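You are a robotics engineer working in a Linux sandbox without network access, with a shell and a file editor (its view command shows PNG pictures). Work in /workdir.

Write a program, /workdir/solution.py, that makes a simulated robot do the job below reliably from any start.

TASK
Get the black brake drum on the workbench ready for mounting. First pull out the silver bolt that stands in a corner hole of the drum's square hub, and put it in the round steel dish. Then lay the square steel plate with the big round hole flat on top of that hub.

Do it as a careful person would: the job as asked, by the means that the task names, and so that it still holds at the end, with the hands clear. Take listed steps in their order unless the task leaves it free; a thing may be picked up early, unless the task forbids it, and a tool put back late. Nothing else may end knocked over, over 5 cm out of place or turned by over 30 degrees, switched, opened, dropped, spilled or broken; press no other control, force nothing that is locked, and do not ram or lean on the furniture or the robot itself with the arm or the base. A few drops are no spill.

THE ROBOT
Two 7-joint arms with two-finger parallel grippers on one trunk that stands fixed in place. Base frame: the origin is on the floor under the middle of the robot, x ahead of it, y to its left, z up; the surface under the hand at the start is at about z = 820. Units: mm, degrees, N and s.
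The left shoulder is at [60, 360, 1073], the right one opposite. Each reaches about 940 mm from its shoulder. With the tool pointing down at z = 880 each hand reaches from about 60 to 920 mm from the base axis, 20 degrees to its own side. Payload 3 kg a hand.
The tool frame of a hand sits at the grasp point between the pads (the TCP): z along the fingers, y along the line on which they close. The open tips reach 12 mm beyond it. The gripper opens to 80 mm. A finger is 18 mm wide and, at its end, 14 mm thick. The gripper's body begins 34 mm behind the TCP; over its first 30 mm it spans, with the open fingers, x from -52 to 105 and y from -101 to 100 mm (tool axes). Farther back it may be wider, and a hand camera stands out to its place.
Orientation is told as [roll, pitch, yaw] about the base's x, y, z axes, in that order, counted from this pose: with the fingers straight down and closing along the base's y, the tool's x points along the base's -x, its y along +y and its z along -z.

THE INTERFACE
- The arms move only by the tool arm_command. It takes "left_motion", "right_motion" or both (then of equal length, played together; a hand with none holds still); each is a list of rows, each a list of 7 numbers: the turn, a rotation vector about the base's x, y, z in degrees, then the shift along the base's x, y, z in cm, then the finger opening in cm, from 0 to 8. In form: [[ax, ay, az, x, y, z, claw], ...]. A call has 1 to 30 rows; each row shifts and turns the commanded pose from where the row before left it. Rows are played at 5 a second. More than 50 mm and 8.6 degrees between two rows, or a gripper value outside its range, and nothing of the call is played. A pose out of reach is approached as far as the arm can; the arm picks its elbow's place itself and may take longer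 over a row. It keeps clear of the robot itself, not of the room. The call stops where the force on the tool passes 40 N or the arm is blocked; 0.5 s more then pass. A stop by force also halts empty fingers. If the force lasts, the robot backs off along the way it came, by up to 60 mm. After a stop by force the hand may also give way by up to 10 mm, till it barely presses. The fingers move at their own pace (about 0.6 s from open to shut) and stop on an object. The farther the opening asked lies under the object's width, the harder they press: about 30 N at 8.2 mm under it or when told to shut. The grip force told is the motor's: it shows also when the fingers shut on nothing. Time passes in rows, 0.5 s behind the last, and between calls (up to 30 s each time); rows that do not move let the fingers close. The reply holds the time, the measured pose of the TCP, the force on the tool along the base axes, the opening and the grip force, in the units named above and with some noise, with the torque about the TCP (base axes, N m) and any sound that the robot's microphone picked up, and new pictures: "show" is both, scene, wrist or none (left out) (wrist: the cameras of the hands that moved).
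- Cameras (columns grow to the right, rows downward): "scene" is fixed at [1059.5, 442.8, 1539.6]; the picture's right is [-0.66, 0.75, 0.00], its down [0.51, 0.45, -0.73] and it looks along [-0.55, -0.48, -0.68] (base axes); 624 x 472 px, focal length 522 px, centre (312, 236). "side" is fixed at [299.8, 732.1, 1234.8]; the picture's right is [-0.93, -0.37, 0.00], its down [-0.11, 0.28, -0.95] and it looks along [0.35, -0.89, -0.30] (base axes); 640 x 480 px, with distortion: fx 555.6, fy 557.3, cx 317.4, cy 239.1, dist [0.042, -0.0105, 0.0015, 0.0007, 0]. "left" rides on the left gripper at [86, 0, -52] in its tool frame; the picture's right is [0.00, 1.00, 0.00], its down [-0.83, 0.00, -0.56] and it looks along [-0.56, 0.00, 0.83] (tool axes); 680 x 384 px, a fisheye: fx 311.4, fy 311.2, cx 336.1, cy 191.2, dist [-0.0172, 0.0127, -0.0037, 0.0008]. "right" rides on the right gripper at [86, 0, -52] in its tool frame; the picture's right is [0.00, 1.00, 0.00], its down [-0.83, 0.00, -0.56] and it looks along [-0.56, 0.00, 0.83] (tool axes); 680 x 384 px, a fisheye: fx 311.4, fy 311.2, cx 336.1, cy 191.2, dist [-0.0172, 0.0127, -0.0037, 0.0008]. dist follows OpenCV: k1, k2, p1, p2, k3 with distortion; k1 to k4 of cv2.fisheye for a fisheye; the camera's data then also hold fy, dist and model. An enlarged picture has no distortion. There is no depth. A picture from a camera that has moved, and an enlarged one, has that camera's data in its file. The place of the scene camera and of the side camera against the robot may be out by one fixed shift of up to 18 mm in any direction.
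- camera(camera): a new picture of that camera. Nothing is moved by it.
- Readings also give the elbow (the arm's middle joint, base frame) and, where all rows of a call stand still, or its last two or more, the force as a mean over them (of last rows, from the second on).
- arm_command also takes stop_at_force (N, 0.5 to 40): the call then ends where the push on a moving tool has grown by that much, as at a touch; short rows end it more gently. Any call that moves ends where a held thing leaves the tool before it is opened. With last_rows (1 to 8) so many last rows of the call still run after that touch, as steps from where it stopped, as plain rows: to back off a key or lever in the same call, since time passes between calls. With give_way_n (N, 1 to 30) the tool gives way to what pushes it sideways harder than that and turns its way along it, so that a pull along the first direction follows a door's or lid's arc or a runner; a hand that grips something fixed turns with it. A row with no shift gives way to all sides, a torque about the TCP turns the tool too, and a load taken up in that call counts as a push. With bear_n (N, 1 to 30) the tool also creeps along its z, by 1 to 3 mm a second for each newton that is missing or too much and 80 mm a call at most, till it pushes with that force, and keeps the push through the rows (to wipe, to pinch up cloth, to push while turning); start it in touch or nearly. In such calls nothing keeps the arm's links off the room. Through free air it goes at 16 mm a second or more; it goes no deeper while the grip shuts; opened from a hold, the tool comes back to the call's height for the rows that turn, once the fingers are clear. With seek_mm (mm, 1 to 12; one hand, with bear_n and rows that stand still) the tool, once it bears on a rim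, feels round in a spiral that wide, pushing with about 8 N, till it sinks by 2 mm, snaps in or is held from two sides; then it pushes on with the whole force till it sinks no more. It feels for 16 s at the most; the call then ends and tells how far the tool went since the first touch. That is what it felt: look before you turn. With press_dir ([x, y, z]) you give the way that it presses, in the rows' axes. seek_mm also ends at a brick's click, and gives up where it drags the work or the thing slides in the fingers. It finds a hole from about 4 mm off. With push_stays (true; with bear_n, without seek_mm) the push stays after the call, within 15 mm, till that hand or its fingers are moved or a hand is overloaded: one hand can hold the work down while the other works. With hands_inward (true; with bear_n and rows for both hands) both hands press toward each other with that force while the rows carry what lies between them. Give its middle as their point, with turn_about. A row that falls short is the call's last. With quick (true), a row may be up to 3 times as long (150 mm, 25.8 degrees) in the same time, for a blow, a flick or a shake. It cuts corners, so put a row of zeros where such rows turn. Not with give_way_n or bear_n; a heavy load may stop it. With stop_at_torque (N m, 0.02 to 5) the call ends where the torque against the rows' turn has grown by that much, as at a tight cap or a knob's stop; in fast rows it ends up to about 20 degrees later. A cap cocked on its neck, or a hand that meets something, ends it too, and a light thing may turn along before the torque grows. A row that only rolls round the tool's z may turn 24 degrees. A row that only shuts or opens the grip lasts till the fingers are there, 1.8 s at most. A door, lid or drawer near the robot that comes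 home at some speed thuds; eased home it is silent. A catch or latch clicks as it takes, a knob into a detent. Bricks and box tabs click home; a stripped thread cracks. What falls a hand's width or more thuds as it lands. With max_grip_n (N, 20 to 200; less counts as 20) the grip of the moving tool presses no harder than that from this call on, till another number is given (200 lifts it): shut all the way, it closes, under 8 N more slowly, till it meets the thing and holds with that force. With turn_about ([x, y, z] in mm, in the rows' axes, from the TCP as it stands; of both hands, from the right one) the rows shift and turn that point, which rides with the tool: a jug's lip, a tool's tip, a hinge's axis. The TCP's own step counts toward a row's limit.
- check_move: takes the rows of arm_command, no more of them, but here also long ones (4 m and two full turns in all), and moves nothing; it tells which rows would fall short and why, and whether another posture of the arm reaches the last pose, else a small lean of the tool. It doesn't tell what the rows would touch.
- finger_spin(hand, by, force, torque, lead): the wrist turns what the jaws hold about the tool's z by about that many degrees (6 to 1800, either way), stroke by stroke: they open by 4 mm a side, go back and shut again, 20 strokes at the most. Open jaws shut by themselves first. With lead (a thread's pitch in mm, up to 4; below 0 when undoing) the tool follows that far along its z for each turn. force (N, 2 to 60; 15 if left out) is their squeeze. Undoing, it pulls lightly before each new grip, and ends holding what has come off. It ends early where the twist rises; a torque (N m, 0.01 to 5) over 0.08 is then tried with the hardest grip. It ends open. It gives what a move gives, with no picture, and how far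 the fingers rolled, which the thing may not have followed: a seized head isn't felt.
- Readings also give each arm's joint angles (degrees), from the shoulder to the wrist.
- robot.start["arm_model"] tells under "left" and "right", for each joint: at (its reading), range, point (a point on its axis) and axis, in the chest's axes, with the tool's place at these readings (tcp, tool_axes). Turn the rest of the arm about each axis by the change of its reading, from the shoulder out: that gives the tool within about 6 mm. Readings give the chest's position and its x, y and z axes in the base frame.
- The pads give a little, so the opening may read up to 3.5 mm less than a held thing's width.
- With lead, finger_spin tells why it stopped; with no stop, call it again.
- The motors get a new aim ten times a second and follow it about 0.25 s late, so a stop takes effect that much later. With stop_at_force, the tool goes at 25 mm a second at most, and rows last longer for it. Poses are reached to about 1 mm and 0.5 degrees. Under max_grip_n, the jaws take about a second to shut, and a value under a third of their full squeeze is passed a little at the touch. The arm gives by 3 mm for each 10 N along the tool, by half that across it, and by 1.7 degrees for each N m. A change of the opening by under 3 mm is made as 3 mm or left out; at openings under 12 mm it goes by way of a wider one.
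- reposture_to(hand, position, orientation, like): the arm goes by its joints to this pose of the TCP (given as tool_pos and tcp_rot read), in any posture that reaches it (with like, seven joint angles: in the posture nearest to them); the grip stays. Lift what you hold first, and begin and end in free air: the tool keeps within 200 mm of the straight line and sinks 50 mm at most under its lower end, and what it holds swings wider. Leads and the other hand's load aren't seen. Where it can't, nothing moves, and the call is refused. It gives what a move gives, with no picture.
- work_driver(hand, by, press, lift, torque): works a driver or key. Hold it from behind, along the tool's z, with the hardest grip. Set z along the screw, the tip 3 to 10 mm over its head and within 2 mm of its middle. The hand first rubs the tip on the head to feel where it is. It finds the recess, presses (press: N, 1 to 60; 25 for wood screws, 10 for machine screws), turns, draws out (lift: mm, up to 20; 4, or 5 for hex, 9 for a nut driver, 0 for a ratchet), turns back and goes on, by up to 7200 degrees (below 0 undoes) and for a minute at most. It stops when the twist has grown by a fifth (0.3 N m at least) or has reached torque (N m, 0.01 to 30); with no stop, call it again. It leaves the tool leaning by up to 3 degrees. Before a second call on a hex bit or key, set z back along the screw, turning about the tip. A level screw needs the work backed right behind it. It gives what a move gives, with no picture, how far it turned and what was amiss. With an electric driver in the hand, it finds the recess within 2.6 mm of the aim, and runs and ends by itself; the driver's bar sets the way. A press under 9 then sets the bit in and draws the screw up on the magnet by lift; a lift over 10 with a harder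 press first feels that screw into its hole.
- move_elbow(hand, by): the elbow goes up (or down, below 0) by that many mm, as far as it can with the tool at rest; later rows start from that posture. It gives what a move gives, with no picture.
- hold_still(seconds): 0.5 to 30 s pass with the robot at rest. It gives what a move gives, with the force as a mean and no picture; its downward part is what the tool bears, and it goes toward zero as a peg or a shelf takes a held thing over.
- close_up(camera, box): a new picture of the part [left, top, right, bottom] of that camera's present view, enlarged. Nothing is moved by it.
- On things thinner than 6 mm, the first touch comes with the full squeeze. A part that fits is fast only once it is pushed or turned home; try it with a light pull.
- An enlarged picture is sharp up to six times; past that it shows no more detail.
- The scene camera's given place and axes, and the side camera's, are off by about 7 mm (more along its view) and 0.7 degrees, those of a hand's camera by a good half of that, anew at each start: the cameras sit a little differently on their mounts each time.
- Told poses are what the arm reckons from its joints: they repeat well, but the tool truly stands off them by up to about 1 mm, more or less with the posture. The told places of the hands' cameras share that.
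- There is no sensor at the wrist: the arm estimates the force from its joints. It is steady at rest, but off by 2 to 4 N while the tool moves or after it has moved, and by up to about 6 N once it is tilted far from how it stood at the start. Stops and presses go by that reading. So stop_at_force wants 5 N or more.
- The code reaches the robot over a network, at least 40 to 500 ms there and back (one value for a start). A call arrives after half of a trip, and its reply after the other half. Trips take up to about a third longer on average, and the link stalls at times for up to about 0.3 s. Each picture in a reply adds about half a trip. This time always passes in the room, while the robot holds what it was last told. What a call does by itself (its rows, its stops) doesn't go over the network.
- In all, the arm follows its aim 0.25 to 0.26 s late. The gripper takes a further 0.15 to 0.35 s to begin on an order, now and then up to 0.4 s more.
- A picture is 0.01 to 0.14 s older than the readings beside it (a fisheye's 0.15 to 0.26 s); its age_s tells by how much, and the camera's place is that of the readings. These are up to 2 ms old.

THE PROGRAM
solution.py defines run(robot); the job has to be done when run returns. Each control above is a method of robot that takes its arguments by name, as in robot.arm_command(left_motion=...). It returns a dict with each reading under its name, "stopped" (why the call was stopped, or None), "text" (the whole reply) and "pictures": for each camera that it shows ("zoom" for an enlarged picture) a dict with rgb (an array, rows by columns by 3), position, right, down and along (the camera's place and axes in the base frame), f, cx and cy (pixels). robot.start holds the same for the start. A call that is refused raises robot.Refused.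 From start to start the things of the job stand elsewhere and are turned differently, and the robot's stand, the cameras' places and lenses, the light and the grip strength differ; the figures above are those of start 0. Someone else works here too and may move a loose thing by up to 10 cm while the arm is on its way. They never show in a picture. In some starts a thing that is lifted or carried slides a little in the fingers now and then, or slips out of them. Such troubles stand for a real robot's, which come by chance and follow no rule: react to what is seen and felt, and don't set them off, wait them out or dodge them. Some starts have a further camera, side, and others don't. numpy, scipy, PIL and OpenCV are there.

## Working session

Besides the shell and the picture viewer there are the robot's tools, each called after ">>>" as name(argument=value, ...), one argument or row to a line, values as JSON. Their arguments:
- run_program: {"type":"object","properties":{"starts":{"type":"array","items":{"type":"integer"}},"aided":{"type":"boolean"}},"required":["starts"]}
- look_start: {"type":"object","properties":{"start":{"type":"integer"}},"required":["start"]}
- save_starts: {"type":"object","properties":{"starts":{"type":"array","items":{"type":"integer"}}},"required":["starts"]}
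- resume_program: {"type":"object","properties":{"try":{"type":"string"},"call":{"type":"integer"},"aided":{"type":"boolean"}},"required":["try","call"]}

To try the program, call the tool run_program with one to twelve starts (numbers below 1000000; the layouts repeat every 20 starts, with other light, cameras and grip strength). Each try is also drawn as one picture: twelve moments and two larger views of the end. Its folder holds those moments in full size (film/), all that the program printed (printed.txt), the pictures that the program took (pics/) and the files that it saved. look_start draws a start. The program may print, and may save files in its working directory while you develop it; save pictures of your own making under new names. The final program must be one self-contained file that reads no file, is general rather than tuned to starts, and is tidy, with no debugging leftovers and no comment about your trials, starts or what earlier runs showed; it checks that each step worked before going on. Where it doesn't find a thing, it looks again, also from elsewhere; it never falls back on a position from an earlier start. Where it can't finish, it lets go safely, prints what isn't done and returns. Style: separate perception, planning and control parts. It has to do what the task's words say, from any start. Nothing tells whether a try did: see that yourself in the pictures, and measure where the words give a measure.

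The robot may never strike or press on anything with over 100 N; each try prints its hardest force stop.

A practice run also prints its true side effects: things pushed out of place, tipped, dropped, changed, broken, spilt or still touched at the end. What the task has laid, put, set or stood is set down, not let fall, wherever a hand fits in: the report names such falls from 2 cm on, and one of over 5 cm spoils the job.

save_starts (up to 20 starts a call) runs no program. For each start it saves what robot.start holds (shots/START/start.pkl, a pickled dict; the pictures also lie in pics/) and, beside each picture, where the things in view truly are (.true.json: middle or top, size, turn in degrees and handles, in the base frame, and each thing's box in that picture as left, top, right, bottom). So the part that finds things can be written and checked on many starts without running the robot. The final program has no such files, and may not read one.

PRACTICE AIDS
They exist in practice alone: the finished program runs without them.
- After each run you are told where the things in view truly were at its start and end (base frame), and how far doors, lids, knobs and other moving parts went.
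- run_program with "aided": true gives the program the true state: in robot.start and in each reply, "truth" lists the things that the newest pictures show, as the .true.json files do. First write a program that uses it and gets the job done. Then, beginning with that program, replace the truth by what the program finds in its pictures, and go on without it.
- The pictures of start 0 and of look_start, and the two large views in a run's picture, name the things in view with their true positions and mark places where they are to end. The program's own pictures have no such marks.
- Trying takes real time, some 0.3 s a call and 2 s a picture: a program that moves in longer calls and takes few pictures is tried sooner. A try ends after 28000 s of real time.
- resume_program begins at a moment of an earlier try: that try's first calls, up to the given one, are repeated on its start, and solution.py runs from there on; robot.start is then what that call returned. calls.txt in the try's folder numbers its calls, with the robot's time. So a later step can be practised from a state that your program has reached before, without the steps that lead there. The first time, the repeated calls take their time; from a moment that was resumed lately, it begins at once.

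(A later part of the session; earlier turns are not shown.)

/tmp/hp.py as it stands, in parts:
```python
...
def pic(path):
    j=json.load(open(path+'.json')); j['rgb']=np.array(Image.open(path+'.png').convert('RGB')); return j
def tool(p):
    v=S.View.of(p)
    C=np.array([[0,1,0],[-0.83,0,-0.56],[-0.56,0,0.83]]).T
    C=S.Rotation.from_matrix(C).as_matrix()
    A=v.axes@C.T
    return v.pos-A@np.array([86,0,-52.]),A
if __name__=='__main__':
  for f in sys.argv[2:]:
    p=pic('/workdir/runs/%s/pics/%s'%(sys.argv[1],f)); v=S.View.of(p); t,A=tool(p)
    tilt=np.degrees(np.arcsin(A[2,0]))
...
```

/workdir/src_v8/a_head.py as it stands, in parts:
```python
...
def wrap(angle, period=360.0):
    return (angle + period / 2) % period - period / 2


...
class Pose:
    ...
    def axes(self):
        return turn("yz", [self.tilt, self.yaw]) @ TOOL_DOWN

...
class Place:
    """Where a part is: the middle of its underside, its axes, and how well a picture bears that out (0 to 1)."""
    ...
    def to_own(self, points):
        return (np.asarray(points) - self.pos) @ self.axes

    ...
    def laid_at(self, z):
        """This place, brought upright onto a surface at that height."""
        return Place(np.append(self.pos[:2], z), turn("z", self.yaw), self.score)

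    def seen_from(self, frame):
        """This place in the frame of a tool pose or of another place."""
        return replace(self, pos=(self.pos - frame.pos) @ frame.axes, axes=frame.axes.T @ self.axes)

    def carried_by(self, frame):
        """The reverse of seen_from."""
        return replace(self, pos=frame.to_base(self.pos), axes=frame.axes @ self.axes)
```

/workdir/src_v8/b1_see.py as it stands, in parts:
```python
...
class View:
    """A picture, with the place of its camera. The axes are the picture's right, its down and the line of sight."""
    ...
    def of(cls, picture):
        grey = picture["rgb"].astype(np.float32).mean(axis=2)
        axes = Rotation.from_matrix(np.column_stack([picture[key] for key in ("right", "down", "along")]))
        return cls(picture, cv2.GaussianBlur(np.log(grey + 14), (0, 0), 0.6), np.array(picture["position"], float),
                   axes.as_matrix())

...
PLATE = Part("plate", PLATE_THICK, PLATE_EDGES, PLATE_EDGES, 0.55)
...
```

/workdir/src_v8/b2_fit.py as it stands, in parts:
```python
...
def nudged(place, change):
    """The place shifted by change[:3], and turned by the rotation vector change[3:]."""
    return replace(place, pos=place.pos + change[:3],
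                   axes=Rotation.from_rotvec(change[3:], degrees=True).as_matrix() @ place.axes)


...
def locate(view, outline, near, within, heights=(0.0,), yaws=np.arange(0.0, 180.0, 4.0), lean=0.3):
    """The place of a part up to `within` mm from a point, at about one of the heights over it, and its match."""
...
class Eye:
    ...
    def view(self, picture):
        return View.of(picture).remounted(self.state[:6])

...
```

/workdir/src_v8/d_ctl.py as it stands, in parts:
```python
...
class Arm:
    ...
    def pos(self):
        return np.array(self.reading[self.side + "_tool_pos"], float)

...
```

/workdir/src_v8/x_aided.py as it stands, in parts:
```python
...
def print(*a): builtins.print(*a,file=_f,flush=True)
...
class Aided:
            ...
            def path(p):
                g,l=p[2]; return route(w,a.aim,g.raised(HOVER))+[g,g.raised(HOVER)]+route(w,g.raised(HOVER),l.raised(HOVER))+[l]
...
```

```bash
cd /workdir; grep -l "not seen in the hand" runs/*/printed.txt | tr '\n' ' '; echo; for r in runs/*_start{1[0-9][0-9],[6-9][0-9]}; do cat $r/printed.txt 2>/dev/null; done | sed 's/row [0-9]*//; s/[0-9]\+ mm/N mm/; s/left\|right/X/g' | sort | uniq -c | sort -rn | cut -c1-200; sed -n 110,176p src/b1_see.py; sed -n 1064,1095p solution.py
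```

```text
runs/012_start8/printed.txt runs/054_start132/printed.txt runs/062_start141/printed.txt 
     15 Trouble: the fingers did not get into the plate's hole.
     14 Trouble: what the fingers hold does not come up.
     12 Trouble: the X arm was stopped (stopped in  (X hand): the held thing X the tool; the commanded pose is now the measured one).
     10 Trouble: the plate did not come down on the bench.
      9 Trouble: the plate is not seen in its place.
      8 Not done: the plate does not lie flat on the hub.
      7 Trouble: the plate is nowhere to be seen.
      7 Trouble: neither arm has a way to move the plate.
      5 Trouble: the drum has moved.
      4 X_tcp_rot: [-0.2, 0.1, 25.0]
      4 Trouble: the plate has moved.
      4 Trouble: the fingers missed the bolt.
      4 Trouble: the dropped bolt is nowhere to be seen.
      4 Trouble: the bolt has slipped out.
      4 Trouble: the X arm has no way to where it is needed.
      4 Not done: the bolt is not in the dish.
      3 Trouble: the plate is not seen in the hand.
      2 every is in reach
      2 [39 56s] Trouble: TEST: X caught.
      2 X hand would fall short:  (row 4: joint 1 at its end (1 is at the shoulder); short by 65.N mm and 6.0 degrees; another posture of the arm reaches the last pose)
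      2 Trouble: the dish is not where it was thought to be.
      2 Trouble: the X arm fell short by N mm.
      2 Trouble: neither hand can get at the dropped bolt.
      1 {'X_tool_pos': [629.1, -287.2, 966.9], 'X_tcp_rot': [0.2, -0.3, 7.2], 'X_wrist_force': [0.7, -1.0, -1.5], 'X_ft_torque': [0.1, -0.07, 0.13], 'X_width': 80.1, 'X_grip_force': 0.0, 'X_joint angl
      1 turn [808.0, -192.4, 988.8] [0.0, -19.9, 12.7] f [0.0, -0.0, -0.0] t [-0.1, 0.02, 0.07] w 13.7 [([810.0, -193.0, 956.0], -169.0, 1)] 
      1 turn [807.0, -191.6, 983.1] [0.0, -20.1, 2.8] f [-4.0, 1.0, -6.0] t [0.03, 0.15, 0.06] w 13.7 [([810.0, -192.0, 952.0], -179.0, 0)] 
      1 start [807.7, -189.2, 965.8] [-0.1, -20.1, -47.2] f [0.0, -1.0, 1.0] t [-0.09, 0.1, 0.17] w 15.5 [([810.0, -191.0, 939.0], 163.0, 0)] 
      1 start [807.1, -191.3, 983.1] [-0.1, -20.0, -7.2] f [-4.0, -0.0, -6.0] t [-0.08, 0.18, 0.04] w 13.7 [([810.0, -192.0, 952.0], 171.0, 0)]  the force on the tool changed by as muc
      1 start [648.9, -98.6, 1022.0] [0.4, -20.2, 33.9] f [1.0, -1.0, -0.0] t [0.17, 0.07, -0.07] w 0.0 [([652.0, -98.0, 952.0], -106.0, 0)] 
      1 choose
      1 [99 178s] Trouble: drop 12.
      1 [99 175s] Trouble: drop 13.
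      1 [98 181s] fit 0.34 miss 59 lean 170/0 spot 17
      1 [98 174s] Trouble: drop 12.
      1 [98 166s] Trouble: drop 16.
      1 [97 165s] Trouble: drop 16.
      1 [97 162s] Trouble: drop 11.
      1 [97 160s] Trouble: the bolt is still caught in its hole.
      1 [97 154s] Trouble: the plate is not seen in its place.
      1 [97 149s] fit 0.26 miss 357 lean 90/79 spot 346
      1 [96 180s] Trouble: drop 11.
      1 [96 163s] picked w=8 r=191 dish [489, 60, 28]
      1 [95 164s] Trouble: the bolt has slipped out.
      1 [95 149s] Trouble: the fingers missed the bolt.
      1 [94 162s] Trouble: the fingers did not get into the plate's hole.
      1 [94 160s] Trouble: the plate is not seen in its place.
      1 [93 144s] found r=50 dish [552, 111, -149]
      1 [92 151s] mount X 0 [322 652 820.]
      1 [91 150s] fit 0.61 miss 1 lean 80/79 spot 19
      1 [91 135s] found r=51 dish [406, -182, 83]
      1 [90 155s] mount X 15 [559 365 820.]
      1 [90 152s] Trouble: the fingers did not get into the plate's hole.
      1 [89 176s] mount X -15 [898 306 820.]
      1 [89 158s] Trouble: the plate is not seen in its place.
      1 [89 127s] Trouble: the fingers did not get into the plate's hole.
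      1 [882 1790s] insp v4 r117 s0.33 l90 err 14 tr 107
      1 [88 172s] Trouble: the plate is not seen in its place.
      1 [88 158s] mount X 0 [817 325 820.]
      1 [88 137s] mount X -15 [891 365 820.]
      1 [88 135s] mount X 8 [296 551 820.]
      1 [87 147s] mount X 0 [321 652 820.]
      1 [87 146s] slide X 0 [841 377 820.]
      1 [869 1668s] Not done: the plate does not lie flat on the hub.
      1 [867 1664s] Trouble: the plate could not be brought within reach of the hub.
      1 [86 145s] mount X 0 [332 736 820.]
      1 [859 1649s] slide X 0 [771 278 820.]
      1 [85 151s] fit 0.32 miss 152 lean 100/0 spot 102
      1 [85 141s] insp v4 r149 s0.60 l80 err 2 tr 149
      1 [85 123s] fit 0.58 miss 3 lean 0/0 spot 11
      1 [842 1728s] Trouble: the fingers missed the bolt.
      1 [84 136s] fit 0.69 miss 1 lean 80/79 spot 15
      1 [84 133s] slide X 0 [837 246 820.]
      1 [84 133s] fit 0.89 miss 2 lean 70/79 spot 14
      1 [84 132s] fit 0.63 miss 2 lean 90/79 spot 8
      1 [84 132s] Trouble: the plate is not seen in its place.
      1 [84 129s] fit 0.70 miss 1 lean 80/79 spot 2
      1 [84 128s] fit 0.72 miss 2 lean 0/0 spot 2
      1 [84 124s] fit 0.40 miss 18 lean 170/79 spot 17
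      1 [84 123s] fit 0.66 miss 1 lean 80/79 spot 16
      1 [84 122s] fit 0.93 miss 3 lean 70/79 spot 7
      1 [84 121s] fit 0.82 miss 1 lean 0/0 spot 1
      1 [834 1690s] insp v9 r98 s0.53 l80 err 174 tr 107
      1 [834 1600s] slide X 0 [745 251 820.]
      1 [809 1553s] slide X 0 [787 267 820.]
      1 [79 126s] Trouble: the hub is not bare.
      1 [784 1505s] slide X 0 [752 261 820.]
      1 [767 1469s] Trouble: the plate could not be brought within reach of the hub.
      1 [759 1454s] slide X 0 [791 269 820.]
      1 [753 1547s] insp v4 r119 s0.31 l100 err 22 tr 107
      1 [734 1405s] slide X 0 [795 310 820.]
      1 [712 1481s] Trouble: the dropped bolt is nowhere to be seen.
      1 [709 1356s] slide X 0 [792 269 820.]
      1 [684 1306s] slide X 0 [795 309 820.]
      1 [667 1270s] Trouble: the plate could not be brought within reach of the hub.
      1 [659 1255s] slide X 0 [792 269 820.]
      1 [634 1206s] slide X 0 [795 309 820.]
      1 [61 98s] Trouble: the X arm fell short by N mm.
      1 [609 1158s] slide X 0 [792 269 820.]
      1 [59 96s] Trouble: the X arm fell short by N mm.
      1 [584 1109s] slide X 0 [795 309 820.]
      1 [572 1012s] Not done: the plate does not lie flat on the hub.
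      1 [572 1012s] Not done: the bolt is not in the dish.
      1 [570 1007s] fit 0.31 miss 309 lean 70/79 spot 282
      1 [570 1007s] fit 0.00 miss 389 lean 0/79 spot 389
      1 [570 1007s] Trouble: the dropped bolt is nowhere to be seen.
      1 [567 1074s] Trouble: the plate could not be brought within reach of the hub.
      1 [559 989s] fit 0.38 miss 15 lean 170/79 spot 47
      1 [559 1202s] insp v4 r116 s0.35 l110 err 28 tr 107
      1 [559 1059s] slide X 0 [792 269 820.]
      1 [546 965s] fit 0.46 miss 127 lean 80/79 spot 55
      1 [534 1011s] slide X 0 [795 310 820.]
      1 [533 940s] fit 0.36 miss 19 lean 170/79 spot 17
      1 [52 81s] Trouble: drop.
      1 [51 80s] Trouble: drop.
      1 [51 249s] mount X 15 [899 399 820.]
      1 [509 962s] slide X 0 [792 268 820.]
      1 [495 882s] fit 0.41 miss 217 lean 10/79 spot 164
      1 [495 882s] Trouble: the dropped bolt is nowhere to be seen.
      1 [491 1078s] insp v4 r116 s0.31 l90 err 18 tr 107
      1 [484 912s] slide X 0 [795 309 820.]
      1 [481 857s] fit 0.41 miss 173 lean 10/79 spot 136
      1 [48 82s] Trouble: drop 13.
      1 [48 79s] Trouble: the X arm was stopped (stopped in  (X hand): the held thing X the tool).
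      1 [47 80s] [(974.0, '-'), (978.1, 's'), (978.1, '-'), (978.1, '-'), (978.1, '-'), (978.1, 's'), (978.1, 's'), (978.1, '-'), (981.6, '-'), (994.4, '-')]
      1 [47 76s] Trouble: the X arm has no way to where it is needed.
      1 [467 877s] Trouble: the plate could not be brought within reach of the hub.
      1 [467 832s] fit 0.37 miss 17 lean 170/79 spot 47
      1 [459 862s] slide X 0 [792 269 820.]
      1 [454 808s] fit 0.43 miss 128 lean 80/79 spot 55
      1 [450 1012s] Trouble: the dropped bolt is nowhere to be seen.
      1 [45 82s] Trouble: drop 1.
      1 [45 80s] Trouble: the X arm was stopped (stopped in  (X hand): the held thing X the tool).
      1 [45 79s] Trouble: the X arm was stopped (stopped in  (X hand): the held thing X the tool).
      1 [45 75s] Trouble: the X arm was stopped (stopped in  (X hand): the held thing X the tool).
      1 [45 73s] Trouble: the X arm was stopped (stopped in  (X hand): the held thing X the tool).
      1 [441 783s] fit 0.40 miss 16 lean 170/79 spot 17
      1 [44 75s] Trouble: drop 10.
      1 [44 73s] Trouble: drop 4.
      1 [44 72s] Trouble: drop 8.
      1 [44 72s] Trouble: drop 6.
      1 [44 72s] Trouble: drop 11.
      1 [44 68s] Trouble: drop 4.
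      1 [44 68s] Trouble: drop 3.
      1 [44 68s] Trouble: drop 12.
      1 [44 67s] [(978.3, 's'), (978.3, '-'), (978.3, '-'), (978.3, '-'), (980.2, '-'), (992.9, '-')]
      1 [44 67s] Trouble: drop 3.
      1 [44 65s] Trouble: drop 2.
      1 [434 813s] slide X 0 [796 309 820.]
      1 [43 85s] 972 979s 979 981 981! 995 14.0
      1 [43 79s] [(978.0, 's'), (978.0, '-'), (978.9, '-'), (981.2, '-'), (981.2, '-'), (994.1, '-')]
      1 [43 77s] [(974.5, 's'), (974.7, '-'), (978.7, '-'), (982.6, '-'), (981.2, '-'), (995.0, '-')]
      1 [43 71s] [(977.8, 's'), (977.8, '-'), (977.9, '-'), (980.9, '-'), (980.1, '-'), (993.0, '-')]
      1 [43 65s] [(974.0, '-'), (978.0, '40'), (978.0, '-'), (978.0, '-'), (980.3, '-'), (993.0, '-')]
      1 [43 64s] Trouble: the bolt has slipped out.
      1 [43 61s] [(973.9, '-'), (977.9, 's'), (977.9, '-'), (980.2, '-'), (980.2, '-'), (994.1, '-')]
      1 [421 862s] picked w=18 r=163 dish [590, -370, -112]
      1 [42 86s] 973 979! 979 982 994 14.0
      1 [42 82s] 972 978s 978 979 994 13.9
      1 [42 78s] 972 979s 979 981 993 13.8
      1 [42 75s] Trouble: the X arm was stopped (stopped in  (X hand): the force on the tool passed its limit at 40 N (the readings are from after the stop)).
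      1 [42 75s] 972 978s 978 980 994 15.5
      1 [42 71s] 972 978s 978 980 993 14.3
      1 [42 71s] 972 978s 978 980 993 13.9
      1 [42 69s] 972 977! 977 979 994 14.1
      1 [409 764s] slide X 0 [791 269 820.]
      1 [408 823s] found r=163 dish [590, -370, -112]
      1 [401 724s] Trouble: the fingers missed the bolt.
      1 [400 638s] Not done: the plate does not lie flat on the hub.
      1 [400 638s] Not done: the bolt is not in the dish.
      1 [398 634s] fit 0.33 miss 168 lean 60/79 spot 126
      1 [398 634s] Trouble: the dropped bolt is nowhere to be seen.
      1 [394 694s] fit 0.49 miss 128 lean 80/79 spot 54
      1 [39 62s] Trouble: TEST: X caught.
      1 [39 60s] Trouble: TEST: X caught.
      1 [385 611s] fit 0.36 miss 341 lean 70/79 spot 333
      1 [384 715s] slide X 0 [795 310 820.]
      1 [381 669s] fit 0.41 miss 23 lean 60/79 spot 17
      1 [373 763s] fit 0.65 miss 2 lean 70/79 spot 2
      1 [372 586s] fit 0.44 miss 179 lean 170/79 spot 189
      1 [367 680s] Trouble: the plate could not be brought within reach of the hub.
      1 [361 623s] picked w=41 r=32 dish [610, -292, 102]
      1 [359 665s] slide X 0 [792 269 820.]
      1 [359 561s] fit 0.46 miss 209 lean 170/79 spot 203
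      1 [353 726s] Trouble: the fingers missed the bolt.
      1 [346 538s] fit 0.41 miss 4 lean 70/79 spot 12
      1 [341 611s] Trouble: the fingers missed the bolt.
      1 [334 616s] slide X 0 [795 310 820.]
      1 [334 564s] rolled r=33 dish [610, -292, 102]
      1 [333 580s] fit 0.47 miss 127 lean 80/79 spot 53
      1 [332 637s] fit 0.52 miss 60 lean 180/79 spot 43
      1 [326 656s] fit 0.52 miss 1 lean 90/79 spot 15
      1 [322 551s] fit 0.55 miss 1 lean 180/180 spot 2
      1 [320 555s] fit 0.39 miss 18 lean 170/79 spot 17
      1 [314 762s] insp v4 r114 s0.37 l90 err 19 tr 107
      1 [309 567s] slide X 0 [787 269 820.]
      1 [307 515s] rolled r=41 dish [610, -292, 102]
      1 [305 478s] Trouble: the fingers missed the bolt.
      1 [303 617s] Trouble: the fingers missed the bolt.
      1 [3 398s] True
      1 [3 398s] -> [6.5, 6.0, 0.3, 102.2, 0.0, 71.6, -0.1] Pose(pos=array([ 650.5, -290.4, 1130.5]), yaw=6.8000000000000025, tilt=-0.2) time: 398.5
      1 [296 460s] fit 0.53 miss 1 lean 90/79 spot 8
      1 [294 562s] fit 0.52 miss 2 lean 90/79 spot 6
      1 [286 588s] Trouble: drop 17.
      1 [284 518s] slide X 0 [753 264 820.]
      1 [284 476s] fit 0.51 miss 2 lean 180/180 spot 19
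      1 [280 496s] Trouble: the bolt has slipped out.
      1 [280 465s] rolled r=49 dish [610, -292, 102]
      1 [272 534s] fit 0.87 miss 2 lean 70/79 spot 1
      1 [271 463s] fit 0.47 miss 129 lean 90/79 spot 54
      1 [269 436s] found r=48 dish [610, -292, 102]
      1 [267 483s] Trouble: the plate could not be brought within reach of the hub.
      1 [260 663s] insp v4 r117 s0.31 l90 err 11 tr 107
      1 [259 468s] slide X 0 [790 273 820.]
      1 [259 441s] Trouble: the fingers did not get into the plate's hole.
      1 [258 438s] fit 0.43 miss 24 lean 60/79 spot 18
      1 [256 397s] fit 0.50 miss 1 lean 80/79 spot 8
      1 [256 397s] Trouble: neither hand can get at the dropped bolt.
      1 [249 487s] Trouble: the fingers missed the bolt.
      1 [244 415s] fit 0.32 miss 227 lean 80/180 spot 199
      1 [244 415s] Trouble: the dropped bolt is nowhere to be seen.
      1 [243 418s] picked w=8 r=35 dish [406, -182, 83]
      1 [241 479s] Trouble: the X arm was stopped (stopped in  (X hand): the held thing X the tool).
      1 [239 454s] fit 0.58 miss 1 lean 80/79 spot 23
      1 [238 476s] picked w=41 r=83 dish [590, -370, -112]
      1 [236 402s] insp v9 r345 s0.55 l80 err 1 tr 345
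      1 [235 424s] slide X 0 [793 309 820.]
      1 [232 462s] Trouble: the fingers missed the bolt.
      1 [231 390s] fit 0.37 miss 363 lean 90/180 spot 357
      1 [23 193s] drag X 28 [967 404 820.]
      1 [229 381s] Trouble: drop.
      1 [225 436s] fit 0.50 miss 65 lean 90/0 spot 43
      1 [220 368s] picked w=8 r=30 dish [610, -292, 102]
      1 [218 391s] picked w=1 r=54 dish [551, 109, -151]
      1 [218 379s] Trouble: the fingers missed the bolt.
      1 [217 367s] fit 0.33 miss 62 lean 110/180 spot 91
      1 [216 333s] fit 0.50 miss 4 lean 70/79 spot 8
      1 [216 333s] Trouble: neither hand can get at the dropped bolt.
      1 [214 355s] rolled r=35 dish [406, -182, 83]
      1 [212 408s] fit 0.21 miss 398 lean 100/0 spot 333
      1 [212 404s] fit 0.62 miss 4 lean 170/180 spot 20
      1 [210 378s] slide X 0 [788 272 820.]
      1 [210 348s] fit 0.48 miss 129 lean 80/79 spot 53
      1 [205 352s] found r=43 dish [551, 109, -151]
      1 [204 343s] fit 0.45 miss 24 lean 170/180 spot 51
      1 [203 326s] found r=42 dish [406, -182, 83]
      1 [202 355s] fit 0.68 miss 1 lean 80/79 spot 6
      1 [200 343s] mount X 0 [817 324 820.]
      1 [2 395s] repost from [109.9, -36.4, -85.1, 104.8, -36.8, 80.6, 25.3] Pose(pos=array([ 629.1, -287.2, 1130 ]), yaw=np.float64(7.199999999999989), tilt=np.float64(-0.3)) to Pose(pos=array([ 650.
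      1 [199 380s] fit 0.32 miss 152 lean 110/0 spot 100
      1 [1976 3684s] slid [-110   20    0.] -> [-104   18    0.] yaw -3 inset 71
< truncated lines 252-335 >
...275 2455s] insp v4 r115 s0.38 l70 err 221 tr 107
      1 [127 202s] rolled r=34 dish [406, -182, 83]
      1 [124 237s] fit 0.21 miss 500 lean 60/0 spot 450
      1 [124 201s] fit 0.45 miss 127 lean 80/79 spot 54
      1 [123 451s] insp v9 r133 s0.43 l80 err 1 tr 133
      1 [119 206s] slide X 0 [522 434 820.]
      1 [117 190s] mount X 15 [747 222 820.]
      1 [115 203s] slide X 0 [526 452 820.]
      1 [114 217s] Trouble: drop 17.
      1 [114 209s] [(979.2, '-'), (979.3, '-'), (982.3, '-'), (982.0, '-'), (993.6, '-')]
      1 [113 195s] rolled r=44 dish [587, -180, -91]
      1 [113 192s] Trouble: drop.
      1 [113 185s] mount X 0 [388 702 820.]
      1 [1125 2197s] insp v4 r118 s0.31 l70 err 19 tr 107
      1 [112 182s] mount X -8 [679 120 820.]
      1 [112 176s] Trouble: drop.
      1 [111 208s] fit 0.30 miss 538 lean 90/0 spot 506
      1 [111 191s] slide X 0 [824 335 820.]
      1 [110 176s] fit 0.37 miss 15 lean 170/79 spot 47
      1 [109 196s] mount X 8 [781 281 820.]
      1 [1086 2136s] Trouble: the dropped bolt is nowhere to be seen.
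      1 [108 216s] mount X 0 [568  96 820.]
      1 [105 178s] Trouble: drop.
      1 [104 176s] picked w=15 r=53 dish [552, 111, -149]
      1 [1027 2026s] insp v4 r117 s0.36 l110 err 29 tr 107
      1 [102 164s] found r=51 dish [587, -180, -91]
      1 [101 164s] slide X 10 [869 290 820.]
      1 [101 157s] rolled r=42 dish [406, -182, 83]
      1 [100 184s] Trouble: drop 14.
      1 [100 160s] Trouble: the fingers did not get into the plate's hole.
      1 [0 393s] X [116.6, -42.4, -100.7, 117.1, -47.9, 63.0, 31.3] Pose(pos=array([ 629.1, -287.2,  966.9]), yaw=7.199999999999989, tilt=-0.3) True
      1 [0 393s] X [-9.0, -45.7, -10.6, 135.8, -7.4, 89.6, 8.6] Pose(pos=array([ 340.5,  490.9, 1223 ]), yaw=25.0, tilt=0.1) False
      1 [ 799.8 -112.9  955.9] [-18.2, -0.4, 2.5] None
      1 [ 794.8 -113.2  955.8] [-20.4, -2.4, 4.1] None
      1 [ 790.  -113.2  955.8] [-16.9, -2.0, 3.3] None
      1 [ 784.8 -113.2  955.6] [-17.2, -2.3, 4.6] None
      1 [ 779.9 -113.9  955.4] [-18.1, -2.1, 2.0] None
      1 [ 773.8 -113.2  955.6] [-20.1, -1.3, 2.3] None
      1 [ 768.8 -113.9  955.5] [-20.7, -3.4, 4.1] None
      1 [ 766.7 -114.7  955.5] [-12.7, -3.1, 2.3] None
      1 [ 764.2 -115.1  955.3] [0.6, 0.2, -0.1] None
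      1 X_wrist_force: [1.8, 0.6, -0.3]
      1 X_wrist_force: [1.7, 0.6, -0.4]
      1 X_wrist_force: [1.2, 0.7, -0.3]
      1 X_wrist_force: [0.4, 1.3, -0.6]
      1 X_width: 80.1
      1 X_tool_pos: [340.6, 491.1, 1222.9]
      1 X_tool_pos: [340.5, 491.1, 1223.0]
      1 X_tool_pos: [340.5, 491.0, 1223.0]
      1 X_tool_pos: [340.4, 491.2, 1223.0]
      1 X_joi
      1 X_grip_force: 0.2
      1 X_ft_torque: [-0.17, 0.01, -0.01]
      1 X_ft_torque: [-0.1, 0.2, -0.1]
      1 X_ft_torque: [-0.08, 0.0, 0.08
      1 X_ft_torque: [-0.04, 0.27, 0.0
      1 X hand would fall short:  (row 4: joint 1 at its end (1 is at the shoulder); short by 53.N mm and 3.0 degrees; another posture of the arm reaches the last pose)
      1 X hand would fall short:  (row 4: joint 1 at its end (1 is at the shoulder); short by 52.N mm and 3.0 degrees; another posture of the arm reaches the last pose)
      1 X Pose(pos=array([ 759.73921432, -115.3365884 ,  957.        ]), yaw=88.88207330038227, tilt=0.0) False
      1 True 0.6 (952.0, -125.0, 0)
      1 Trouble: the plate is not seen flat on the hub.
      1 Trouble: the plate could not be brought within reach of the hub.
      1 Trouble: the hub is not bare.
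      1 Trouble: the bolt is still caught in its hole.
      1 False 14.6 (967.0, -66.0, 0)
      1 AttributeError: 'NoneType' object has no attribute 'pos'
      1 9 [806.4, -191.3, 984.8] [0.1, -20.4, -1.9] f [0.0, -0.0, -1.0] t [-0.14, -0.08, 0.02] w 15.5 [([810.0, -192.0, 958.0], -160.0, 1)] 
      1 9 [631.0, -239.8, 1040.4] [0.4, -20.3, 78.8] f [2.0, 1.0, 0.0] t [-0.04, 0.24, 0.12] w 0.0 [([652.0, -98.0, 952.0], -106.0, 0)] 
      1 8 [805.9, -190.2, 983.7] [-0.2, -20.0, -6.8] f [-0.0, -1.0, -2.0] t [-0.06, 0.01, 0.11] w 15.5 [([809.0, -192.0, 957.0], -165.0, 1)] 
      1 8 [627.4, -224.5, 1041.0] [0.4, -20.4, 73.6] f [1.0, 0.0, 1.0] t [0.11, 0.13, 0.07] w 0.0 [([652.0, -98.0, 952.0], -106.0, 0)] 
      1 7 [806.6, -190.6, 981.7] [-0.2, -20.0, -11.5] f [0.0, -0.0, -1.0] t [-0.09, 0.02, -0.06] w 15.5 [([810.0, -192.0, 955.0], -170.0, 1)] 
      1 7 [625.0, -208.3, 1038.1] [0.5, -20.4, 68.7] f [2.0, 1.0, -1.0] t [0.18, 0.17, 0.07] w 0.0 [([652.0, -98.0, 952.0], -106.0, 0)] 
      1 60 2.5 [2, -1, -1] 0.08 w 14.0 (955.0, -66.0, 0) 
      1 60 0.6 [2, -3, 2] -0.03 w 13.8 (952.0, -125.0, 0) 
      1 6 [806.4, -190.2, 978.8] [-0.1, -19.9, -17.0] f [0.0, -1.0, 0.0] t [0.03, 0.1, 0.05] w 15.5 [([810.0, -192.0, 952.0], -175.0, 1)] 
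      1 6 [623.8, -191.5, 1035.6] [0.3, -20.2, 63.7] f [2.0, -0.0, 0.0] t [0.03, 0.35, 0.02] w 0.0 [([652.0, -98.0, 952.0], -106.0, 0)] 
      1 55 2.3 [0, -1, 0] 0.06 w 14.0 (954.0, -71.0, 0) 
      1 55 0.6 [2, -3, 2] -0.02 w 13.8 (952.0, -130.0, 0) 
      1 50 2.6 [1, -1, 0] -0.06 w 14.0 (954.0, -76.0, 0) 
      1 50 0.6 [0, -4, 2] -0.06 w 13.8 (952.0, -134.0, 0) 
      1 5 [806.6, -190.3, 977.2] [-0.1, -19.9, -22.2] f [3.0, -2.0, -1.0] t [-0.19, 0.03, -0.2] w 15.5 [([810.0, -192.0, 952.0], -176.0, 0)] 
      1 5 [624.7, -175.2, 1033.6] [0.2, -20.5, 58.6] f [1.0, -0.0, 0.0] t [0.02, 0.22, 0.09] w 0.0 [([652.0, -98.0, 952.0], -106.0, 0)] 
      1 5 2.3 [0, 0, -1] -0.04 w 14.0 (954.0, -121.0, 0) 
      1 5 0.1 [1, -1, 1] -0.14 w 14.0 (952.0, -122.0, 0) 
      1 45 3.0 [1, 0, 0] -0.09 w 14.0 (955.0, -81.0, 0) 
      1 45 0.1 [0, -4, 0] -0.1 w 15.2 (952.0, -122.0, 0) 
      1 40 3.0 [1, -2, -2] -0.08 w 14.0 (955.0, -86.0, 0) 
      1 40 0.0 [4, -5, -1] -0.15 w 15.5 (952.0, -122.0, 0) 
      1 4 [807.1, -190.3, 977.2] [-0.2, -19.9, -27.8] f [1.0, -0.0, -1.0] t [-0.11, 0.02, -0.07] w 15.5 [([810.0, -192.0, 952.0], -178.0, 0)]  the force on the tool changed by as muc
      1 4 [627.0, -159.7, 1030.8] [0.3, -20.4, 54.0] f [1.0, 0.0, -1.0] t [-0.11, 0.05, -0.03] w 0.0 [([652.0, -98.0, 952.0], -106.0, 0)] 
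      1 396.9 [147.5, -15.0, -138.8, 120.0, -12.7, 49.1, 8.7] [209.0, -390.0, 1362.1] [629.4, -286.5, 966.6] [0.2, -0.3, 7.4] None time: 396.9
      1 395.1 [136.0, -18.6, -126.5, 119.7, -19.3, 50.3, 13.2] [212.0, -414.9, 1357.2] [629.3, -286.9, 966.9] [0.2, -0.3, 7.3] None time: 395.1
      1 394.1 [130.9, -21.4, -120.8, 119.4, -23.4, 51.4, 15.9] [214.8, -430.0, 1351.9] [629.2, -286.7, 966.8] [0.2, -0.3, 7.3] None time: 394.1
      1 35 2.2 [0, -1, 0] -0.04 w 14.0 (954.0, -91.0, 0) 
      1 35 0.1 [3, -4, 2] -0.16 w 15.5 (952.0, -122.0, 0) 
      1 33.8 [717.7, -101.8, 971.3] [0.0, -15.0, -96.8] 0.1
      1 30 2.3 [1, -1, 0] -0.11 w 14.0 (954.0, -96.0, 0) 
      1 30 0.1 [1, -4, 0] -0.32 w 15.5 (952.0, -122.0, 0) 
      1 3 [806.6, -189.9, 973.0] [-0.1, -19.9, -32.3] f [1.0, -1.0, -1.0] t [0.1, -0.06, -0.12] w 15.5 [([809.0, -192.0, 947.0], 178.0, 0)] 
      1 3 [630.8, -143.5, 1028.8] [0.3, -20.4, 48.7] f [1.0, 0.0, -1.0] t [0.13, 0.2, -0.05] w 0.0 [([652.0, -98.0, 952.0], -106.0, 0)] 
      1 28.8 26.5 0.1 [0.0, 0.9, -0.7] [([718.0, -104.0, 960.0], 9)]
      1 25 2.5 [1, 0, 1] -0.22 w 14.0 (954.0, -101.0, 0) 
      1 25 0.1 [1, -4, 2] -0.45 w 15.5 (952.0, -122.0, 0) 
      1 23.8 24.0 0.0 [0.8, 1.5, 1.2] [([717.0, -105.0, 947.0], 0)]
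      1 20 3.2 [-1, -1, -1] -0.16 w 14.0 (955.0, -106.0, 0) 
      1 20 0.1 [1, -2, 0] -0.46 w 15.0 (952.0, -122.0, 0) 
      1 2 [806.7, -189.9, 969.5] [-0.1, -19.7, -37.5] f [2.0, -1.0, -0.0] t [0.09, 0.06, 0.12] w 15.5 [([809.0, -192.0, 943.0], 173.0, 0)] 
      1 2 [635.9, -128.1, 1026.7] [0.3, -20.4, 43.9] f [2.0, 1.0, -0.0] t [0.06, 0.22, 0.05] w 0.0 [([652.0, -98.0, 952.0], -106.0, 0)] 
      1 19.8 20.0 0.0 [0.9, 1.5, 1.3] [([717.0, -105.0, 947.0], 0)]
      1 15 3.1 [0, 0, 0] -0.11 w 14.0 (955.0, -111.0, 0) 
      1 15 0.0 [1, -1, 1] -0.34 w 14.0 (952.0, -122.0, 0) 
      1 12 [806.4, -191.7, 984.0] [0.0, -20.2, 13.1] f [-1.0, 1.0, -1.0] t [-0.17, -0.06, 0.03] w 15.5 [([810.0, -192.0, 957.0], -145.0, 1)] 
      1 12 [649.7, -284.9, 1040.8] [0.3, -20.4, 93.8] f [0.0, -1.0, 1.0] t [0.05, 0.12, -0.09] w 0.0 [([652.0, -98.0, 952.0], -106.0, 0)] 
      1 12 12.0 0.0 [0.8, 1.5, 1.3] [([717.0, -105.0, 947.0], 0)]
      1 11 [806.5, -192.0, 984.0] [0.3, -20.1, 8.2] f [-1.0, 0.0, -0.0] t [-0.1, 0.02, 0.11] w 15.5 [([810.0, -192.0, 957.0], -150.0, 1)] 
      1 11 [641.6, -270.4, 1040.8] [0.2, -20.2, 88.8] f [1.0, -0.0, -0.0] t [0.05, 0.2, 0.15] w 0.0 [([652.0, -98.0, 952.0], -106.0, 0)] 
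      1 10 [806.3, -191.6, 984.4] [0.0, -20.3, 3.2] f [-0.0, 0.0, 0.0] t [-0.09, -0.01, 0.0] w 15.5 [([810.0, -193.0, 957.0], -155.0, 1)] 
      1 10 [635.1, -255.4, 1040.7] [0.3, -20.2, 83.9] f [0.0, 0.0, 1.0] t [-0.03, 0.23, 0.04] w 0.0 [([652.0, -98.0, 952.0], -106.0, 0)] 
      1 10 2.8 [1, 0, -1] -0.07 w 14.0 (954.0, -116.0, 0) 
      1 10 0.1 [2, -2, -1] -0.46 w 14.2 (952.0, -122.0, 0) 
      1 1 [807.6, -189.1, 967.7] [-0.2, -20.1, -42.5] f [2.0, -1.0, -1.0] t [0.04, 0.1, 0.05] w 15.5 [([809.0, -191.0, 942.0], 168.0, 0)] 
      1 1 [641.7, -113.2, 1024.4] [0.4, -20.3, 38.8] f [2.0, -0.0, 0.0] t [0.15, 0.2, 0.09] w 0.0 [([652.0, -98.0, 952.0], -106.0, 0)] 
      1   pull [807.2, -192.4, 992.0] [0.0, -19.8, 12.7] f [-0.0, -0.0, -2.0] t [-0.01, -0.11, 0.03] w 13.7 [([809.0, -193.0, 960.0], -169.0, 1)] 
      1   pull [807.1, -191.6, 983.1] [-0.1, -20.0, 2.8] f [-3.0, 1.0, -12.0] t [0.03, 0.07, 0.05] w 13.7 [([810.0, -192.0, 952.0], -179.0, 0)] 
      1   File "solution.py", line 1746, in chart_bench
      1     ~~~~~~~~~~~~~~~~^^
      1     world.bench = world.bench.blocked([world.dish.pos, *self.unfit_spots], DISH_RADIUS)
      1     self.chart_bench()
      1                                        ^^^^^^^^^^^^^^
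      1 
    rough_score: float
    yaws: tuple = tuple(np.arange(0.0, 180.0, 3.0))


HUB_EDGES = (corner_holes(5.0, HUB_TOP, 0.35) + square(HUB_HALF, HUB_TOP, 1, 0.4, 14.5)
             + circle(BOSS_RADIUS, BOSS_TOP - 4, 1, 0.25))
PLATE_EDGES = (corner_holes(5.8, PLATE_THICK, 0.4) + square(PLATE_HALF, PLATE_THICK, 0, 0.35, 12.5)
               + circle(BORE_RADIUS, PLATE_THICK, 0, 0.25))
DISH_EDGES = circle(DISH_RADIUS + 1.2, DISH_RIM, 0, 0.6) + circle(DISH_FLOOR_RADIUS + 2, DISH_FLOOR - 1.5, 0, 0.4)
DRUM_EDGE = circle(DRUM_RADIUS, DRUM_RIM, 0, 0.5)
DRUM = Part("drum", HUB_TOP, HUB_EDGES, HUB_EDGES + DRUM_EDGE, 0.42)
PLATE = Part("plate", PLATE_THICK, PLATE_EDGES, PLATE_EDGES, 0.55)
DISH = Part("dish", DISH_FLOOR, DISH_EDGES, DISH_EDGES, 0.55, (0.0,))
SURE = 0.62                         # the share of an outline that has to fit in a close view


def level_grid(low, high, step):
    """Points of a level grid between two corners, at the height of the first; rows run along x, columns along y."""
    x, y = np.meshgrid(np.arange(low[0], high[0], step), np.arange(low[1], high[1], step), indexing="ij")
    return np.dstack([x, y, np.full(x.shape, low[2])])


def look_up(grid, values, points):
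    """What the values on a level grid come to at the points."""
    cells = (np.asarray(points) - grid[0, 0])[..., :2] / span(grid[1, 0], grid[0, 0])
    return ndimage.map_coordinates(values, np.moveaxis(cells, -1, 0), order=1)


def edge_field(view, grid, faint=0.02):
    """The direction of the edge at each point of the grid as a complex number, of length near 1 for a clear edge."""
    tone = cv2.GaussianBlur(view.sample(grid), (0, 0), 0.8)
    along_x, along_y = np.gradient(tone)
    slope = np.nan_to_num(along_x + 1j * along_y)
    return (slope / np.sqrt(abs(slope) ** 2 + faint ** 2)).astype(np.complex64)


def search(view, outline, low, high, step, yaws=(0.0,), count=1):
    """The best places of an upright part between two corners; the first corner gives the height it stands at."""
    margin = span(outline.points, (0, 0)).max() + 3 * step
    grid = level_grid(np.subtract(low, (margin, margin, 0)), np.add(high, (margin, margin, 0)), step)
    shape = [fft.next_fast_len(size) for size in grid.shape[:2]]
    layers = []
    for height, signed in sorted(set(zip(outline.points[:, 2], outline.signed))):
        edges = edge_field(view, grid + height * UP)
        chosen = (outline.points[:, 2] == height) & (outline.signed == signed)
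        edges = edges if signed else ndimage.gaussian_filter(edges ** 2, 1.0)
        layers.append((outline[chosen], 1 if signed else 2, fft.fft2(edges, shape) / float(outline.weights.sum())))
    best, best_yaw = np.full(grid.shape[:2], -1.0), np.zeros(grid.shape[:2])
    for yaw in yaws:
        spectrum, spin = 0, np.exp(1j * np.radians(yaw))
        for part, power, edges in layers:
            cells = (part.points[:, 0] + 1j * part.points[:, 1]) * spin / step
            template = np.zeros(shape, np.complex64)
            np.add.at(template, (np.rint(cells.real).astype(int), np.rint(cells.imag).astype(int)),
                      part.weights * ((part.normals[:, 0] + 1j * part.normals[:, 1]) * spin) ** power)
            spectrum = spectrum + edges * np.conj(fft.fft2(template))
        scores = fft.ifft2(spectrum).real[:grid.shape[0], :grid.shape[1]]
        best, best_yaw = np.maximum(scores, best), np.where(scores > best, yaw, best_yaw)
    best[np.any((grid < low)[..., :2] | (grid > high)[..., :2], axis=-1)] = -1
    places = []
    for _ in range(count):
        cell = np.unravel_index(np.argmax(best), best.shape)
        places.append(Place(grid[cell], turn("z", best_yaw[cell]), float(best[cell])))
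        best[span(grid, grid[cell]) < margin / 2] = -1
    return places


def plate_grasp(plate, yaw, tilt):
    """The pose that has the finger tips in the middle of the plate's hole."""
    pose = Pose(plate.above(PLATE_THICK), yaw, tilt)
    lean = np.radians(tilt)
    pose = pose.shifted(heading(yaw) * (TIP_LENGTH - 2) * np.sin(lean))
    return pose.raised(pose.tip_drop - spread_depth(tilt))


def pose_for_plate(held, pose, goal):
    """The pose, with the yaw and tilt of `pose`, that brings the middle of the held plate to `goal`."""
    return pose.shifted(goal - held.carried_by(pose).pos)


def plate_grasps(reach, world, plate, tilts):
    """(cost, pose) of every way in which one arm can take the plate."""
    for yaw, tilt in itertools.product(reach.yaws(plate.pos, 10), tilts):
        pose = plate_grasp(plate, yaw, tilt)
        cost = reach.strain(pose, pose.raised(HOVER))
        if np.isfinite(cost):
            cost += reach.crowding(pose, world) + abs(tilt) / 12
        if np.isfinite(cost):
            yield cost, pose


def hub_layings(reach, world, held, grasp):
    """(cost, pose) of the ways to hold the plate over the boss with its corner holes over those of the hub."""
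    twist = wrap(world.drum.yaw - held.carried_by(grasp).yaw, 180)
    for extra in (-360, -180, 0, 180, 360):
        pose = pose_for_plate(held, replace(grasp, yaw=grasp.yaw + twist + extra), world.drum.above(BOSS_TOP))
        yield reach.strain(pose, pose.raised(OVER_BOSS)) + abs(twist + extra) / 150, pose
```

```bash
cd /workdir; cat > /tmp/hp2.py <<'E'
import sys,time; sys.path.insert(0,'/tmp')
from hp import *
from dataclasses import replace
def sighted(view, expected, pivot, swing):
    frame = S.nudged(expected, np.append(np.zeros(3), swing * pivot))
    own = replace(view, pos=frame.to_own(view.pos), axes=frame.axes.T @ view.axes)
    return S.locate(own, S.PLATE.outline, np.zeros(3), 9, yaws=np.arange(-14, 15, 2.0), lean=4.0)[0].carried_by(frame)
def chain(run, fs):
    held=None
    for f in fs:
        p=pic('/workdir/runs/%s/pics/%s'%(run,f)); v=S.View.of(p); t,A=tool(p); T=S.Place(t,A)
        if held is None:
            pl,_=S.locate(v,S.PLATE.outline,np.append(t[:2],820),12,heights=(-3,0,3)); held=pl.laid_at(pl.pos[2]).seen_from(T); print(f,'%.2f'%pl.score,pl.pos.round(1)); continue
        exp=held.carried_by(T); t0=time.time()
        old=S.locate(v, S.PLATE.outline, exp.pos, 9, yaws=exp.yaw + np.arange(-14, 15, 2.0), lean=4.0)[0]
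        res=[sighted(v,exp,A[:,1],s) for s in (0,-8,8,-16,16)]
        ln=lambda r:np.degrees(np.arcsin(r.axes[:,2]@np.cross(A[:,1],S.UP)))
        b=max(res,key=lambda r:r.score)
        print(f,'old %.2f/%.0f'%(old.score,ln(old)),' '.join('%.2f/%.0f'%(r.score,ln(r)) for r in res),'best in tool',b.seen_from(T).pos.round(1),'old',old.seen_from(T).pos.round(1),'dyaw %.1f'%S.wrap(b.yaw-old.yaw),'%.1fs'%(time.time()-t0))
        held=b.seen_from(T)
if __name__=='__main__':
  for fs in (['183','187','193','198'],['237','242','247','252'],['290','294','300','306']):
    chain('062_start141',[f+'_right' for f in fs])
E
python3 /tmp/hp2.py
```

```text
183_right 0.85 [695.4 172.  821.5]
187_right old 0.83/-0 0.83/0 0.51/-9 0.44/8 0.43/-15 0.60/16 best in tool [ 3.3  0.5 13. ] old [ 3.3  0.4 13. ] dyaw 0.0 0.2s
193_right old 0.89/-1 0.88/-1 0.41/-7 0.63/8 0.38/-15 0.74/16 best in tool [ 3.2  0.4 13.3] old [ 3.2  0.4 13.3] dyaw -0.0 0.2s
198_right old 0.44/-1 0.54/-3 0.89/-6 0.59/7 0.37/-17 0.64/15 best in tool [ 2.7 -0.  14.5] old [ 9.6  0.3 11.3] dyaw -1.8 0.2s
237_right 0.78 [695.8 170.4 821.3]
242_right old 0.86/0 0.86/0 0.42/-8 0.54/8 0.36/-16 0.64/16 best in tool [ 2.9  0.5 13. ] old [ 2.9  0.5 13. ] dyaw 0.0 0.2s
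247_right old 0.87/-1 0.89/-1 0.43/-7 0.57/8 0.35/-15 0.63/16 best in tool [ 3.   0.4 13.1] old [ 2.9  0.5 13.2] dyaw 0.0 0.2s
252_right old 0.49/-3 0.46/-3 0.89/-8 0.56/7 0.36/-17 0.63/15 best in tool [ 2.6  0.6 14.3] old [ 7.5 -0.9 13.6] dyaw 2.1 0.2s
290_right 0.81 [694.1 164.9 821.3]
294_right old 0.88/0 0.87/0 0.46/-7 0.48/7 0.37/-16 0.65/16 best in tool [ 1.7 -0.1 13. ] old [ 1.7 -0.1 13.1] dyaw -0.0 0.2s
300_right old 0.87/0 0.88/0 0.42/-7 0.59/9 0.31/-17 0.65/16 best in tool [ 2.1 -0.1 13.4] old [ 2.  -0.1 13.3] dyaw -0.0 0.2s
306_right old 0.87/-2 0.87/-2 0.53/-6 0.60/9 0.40/-14 0.66/17 best in tool [ 3.3  0.8 14.1] old [ 3.3  0.8 14.1] dyaw -0.0 0.2s
```

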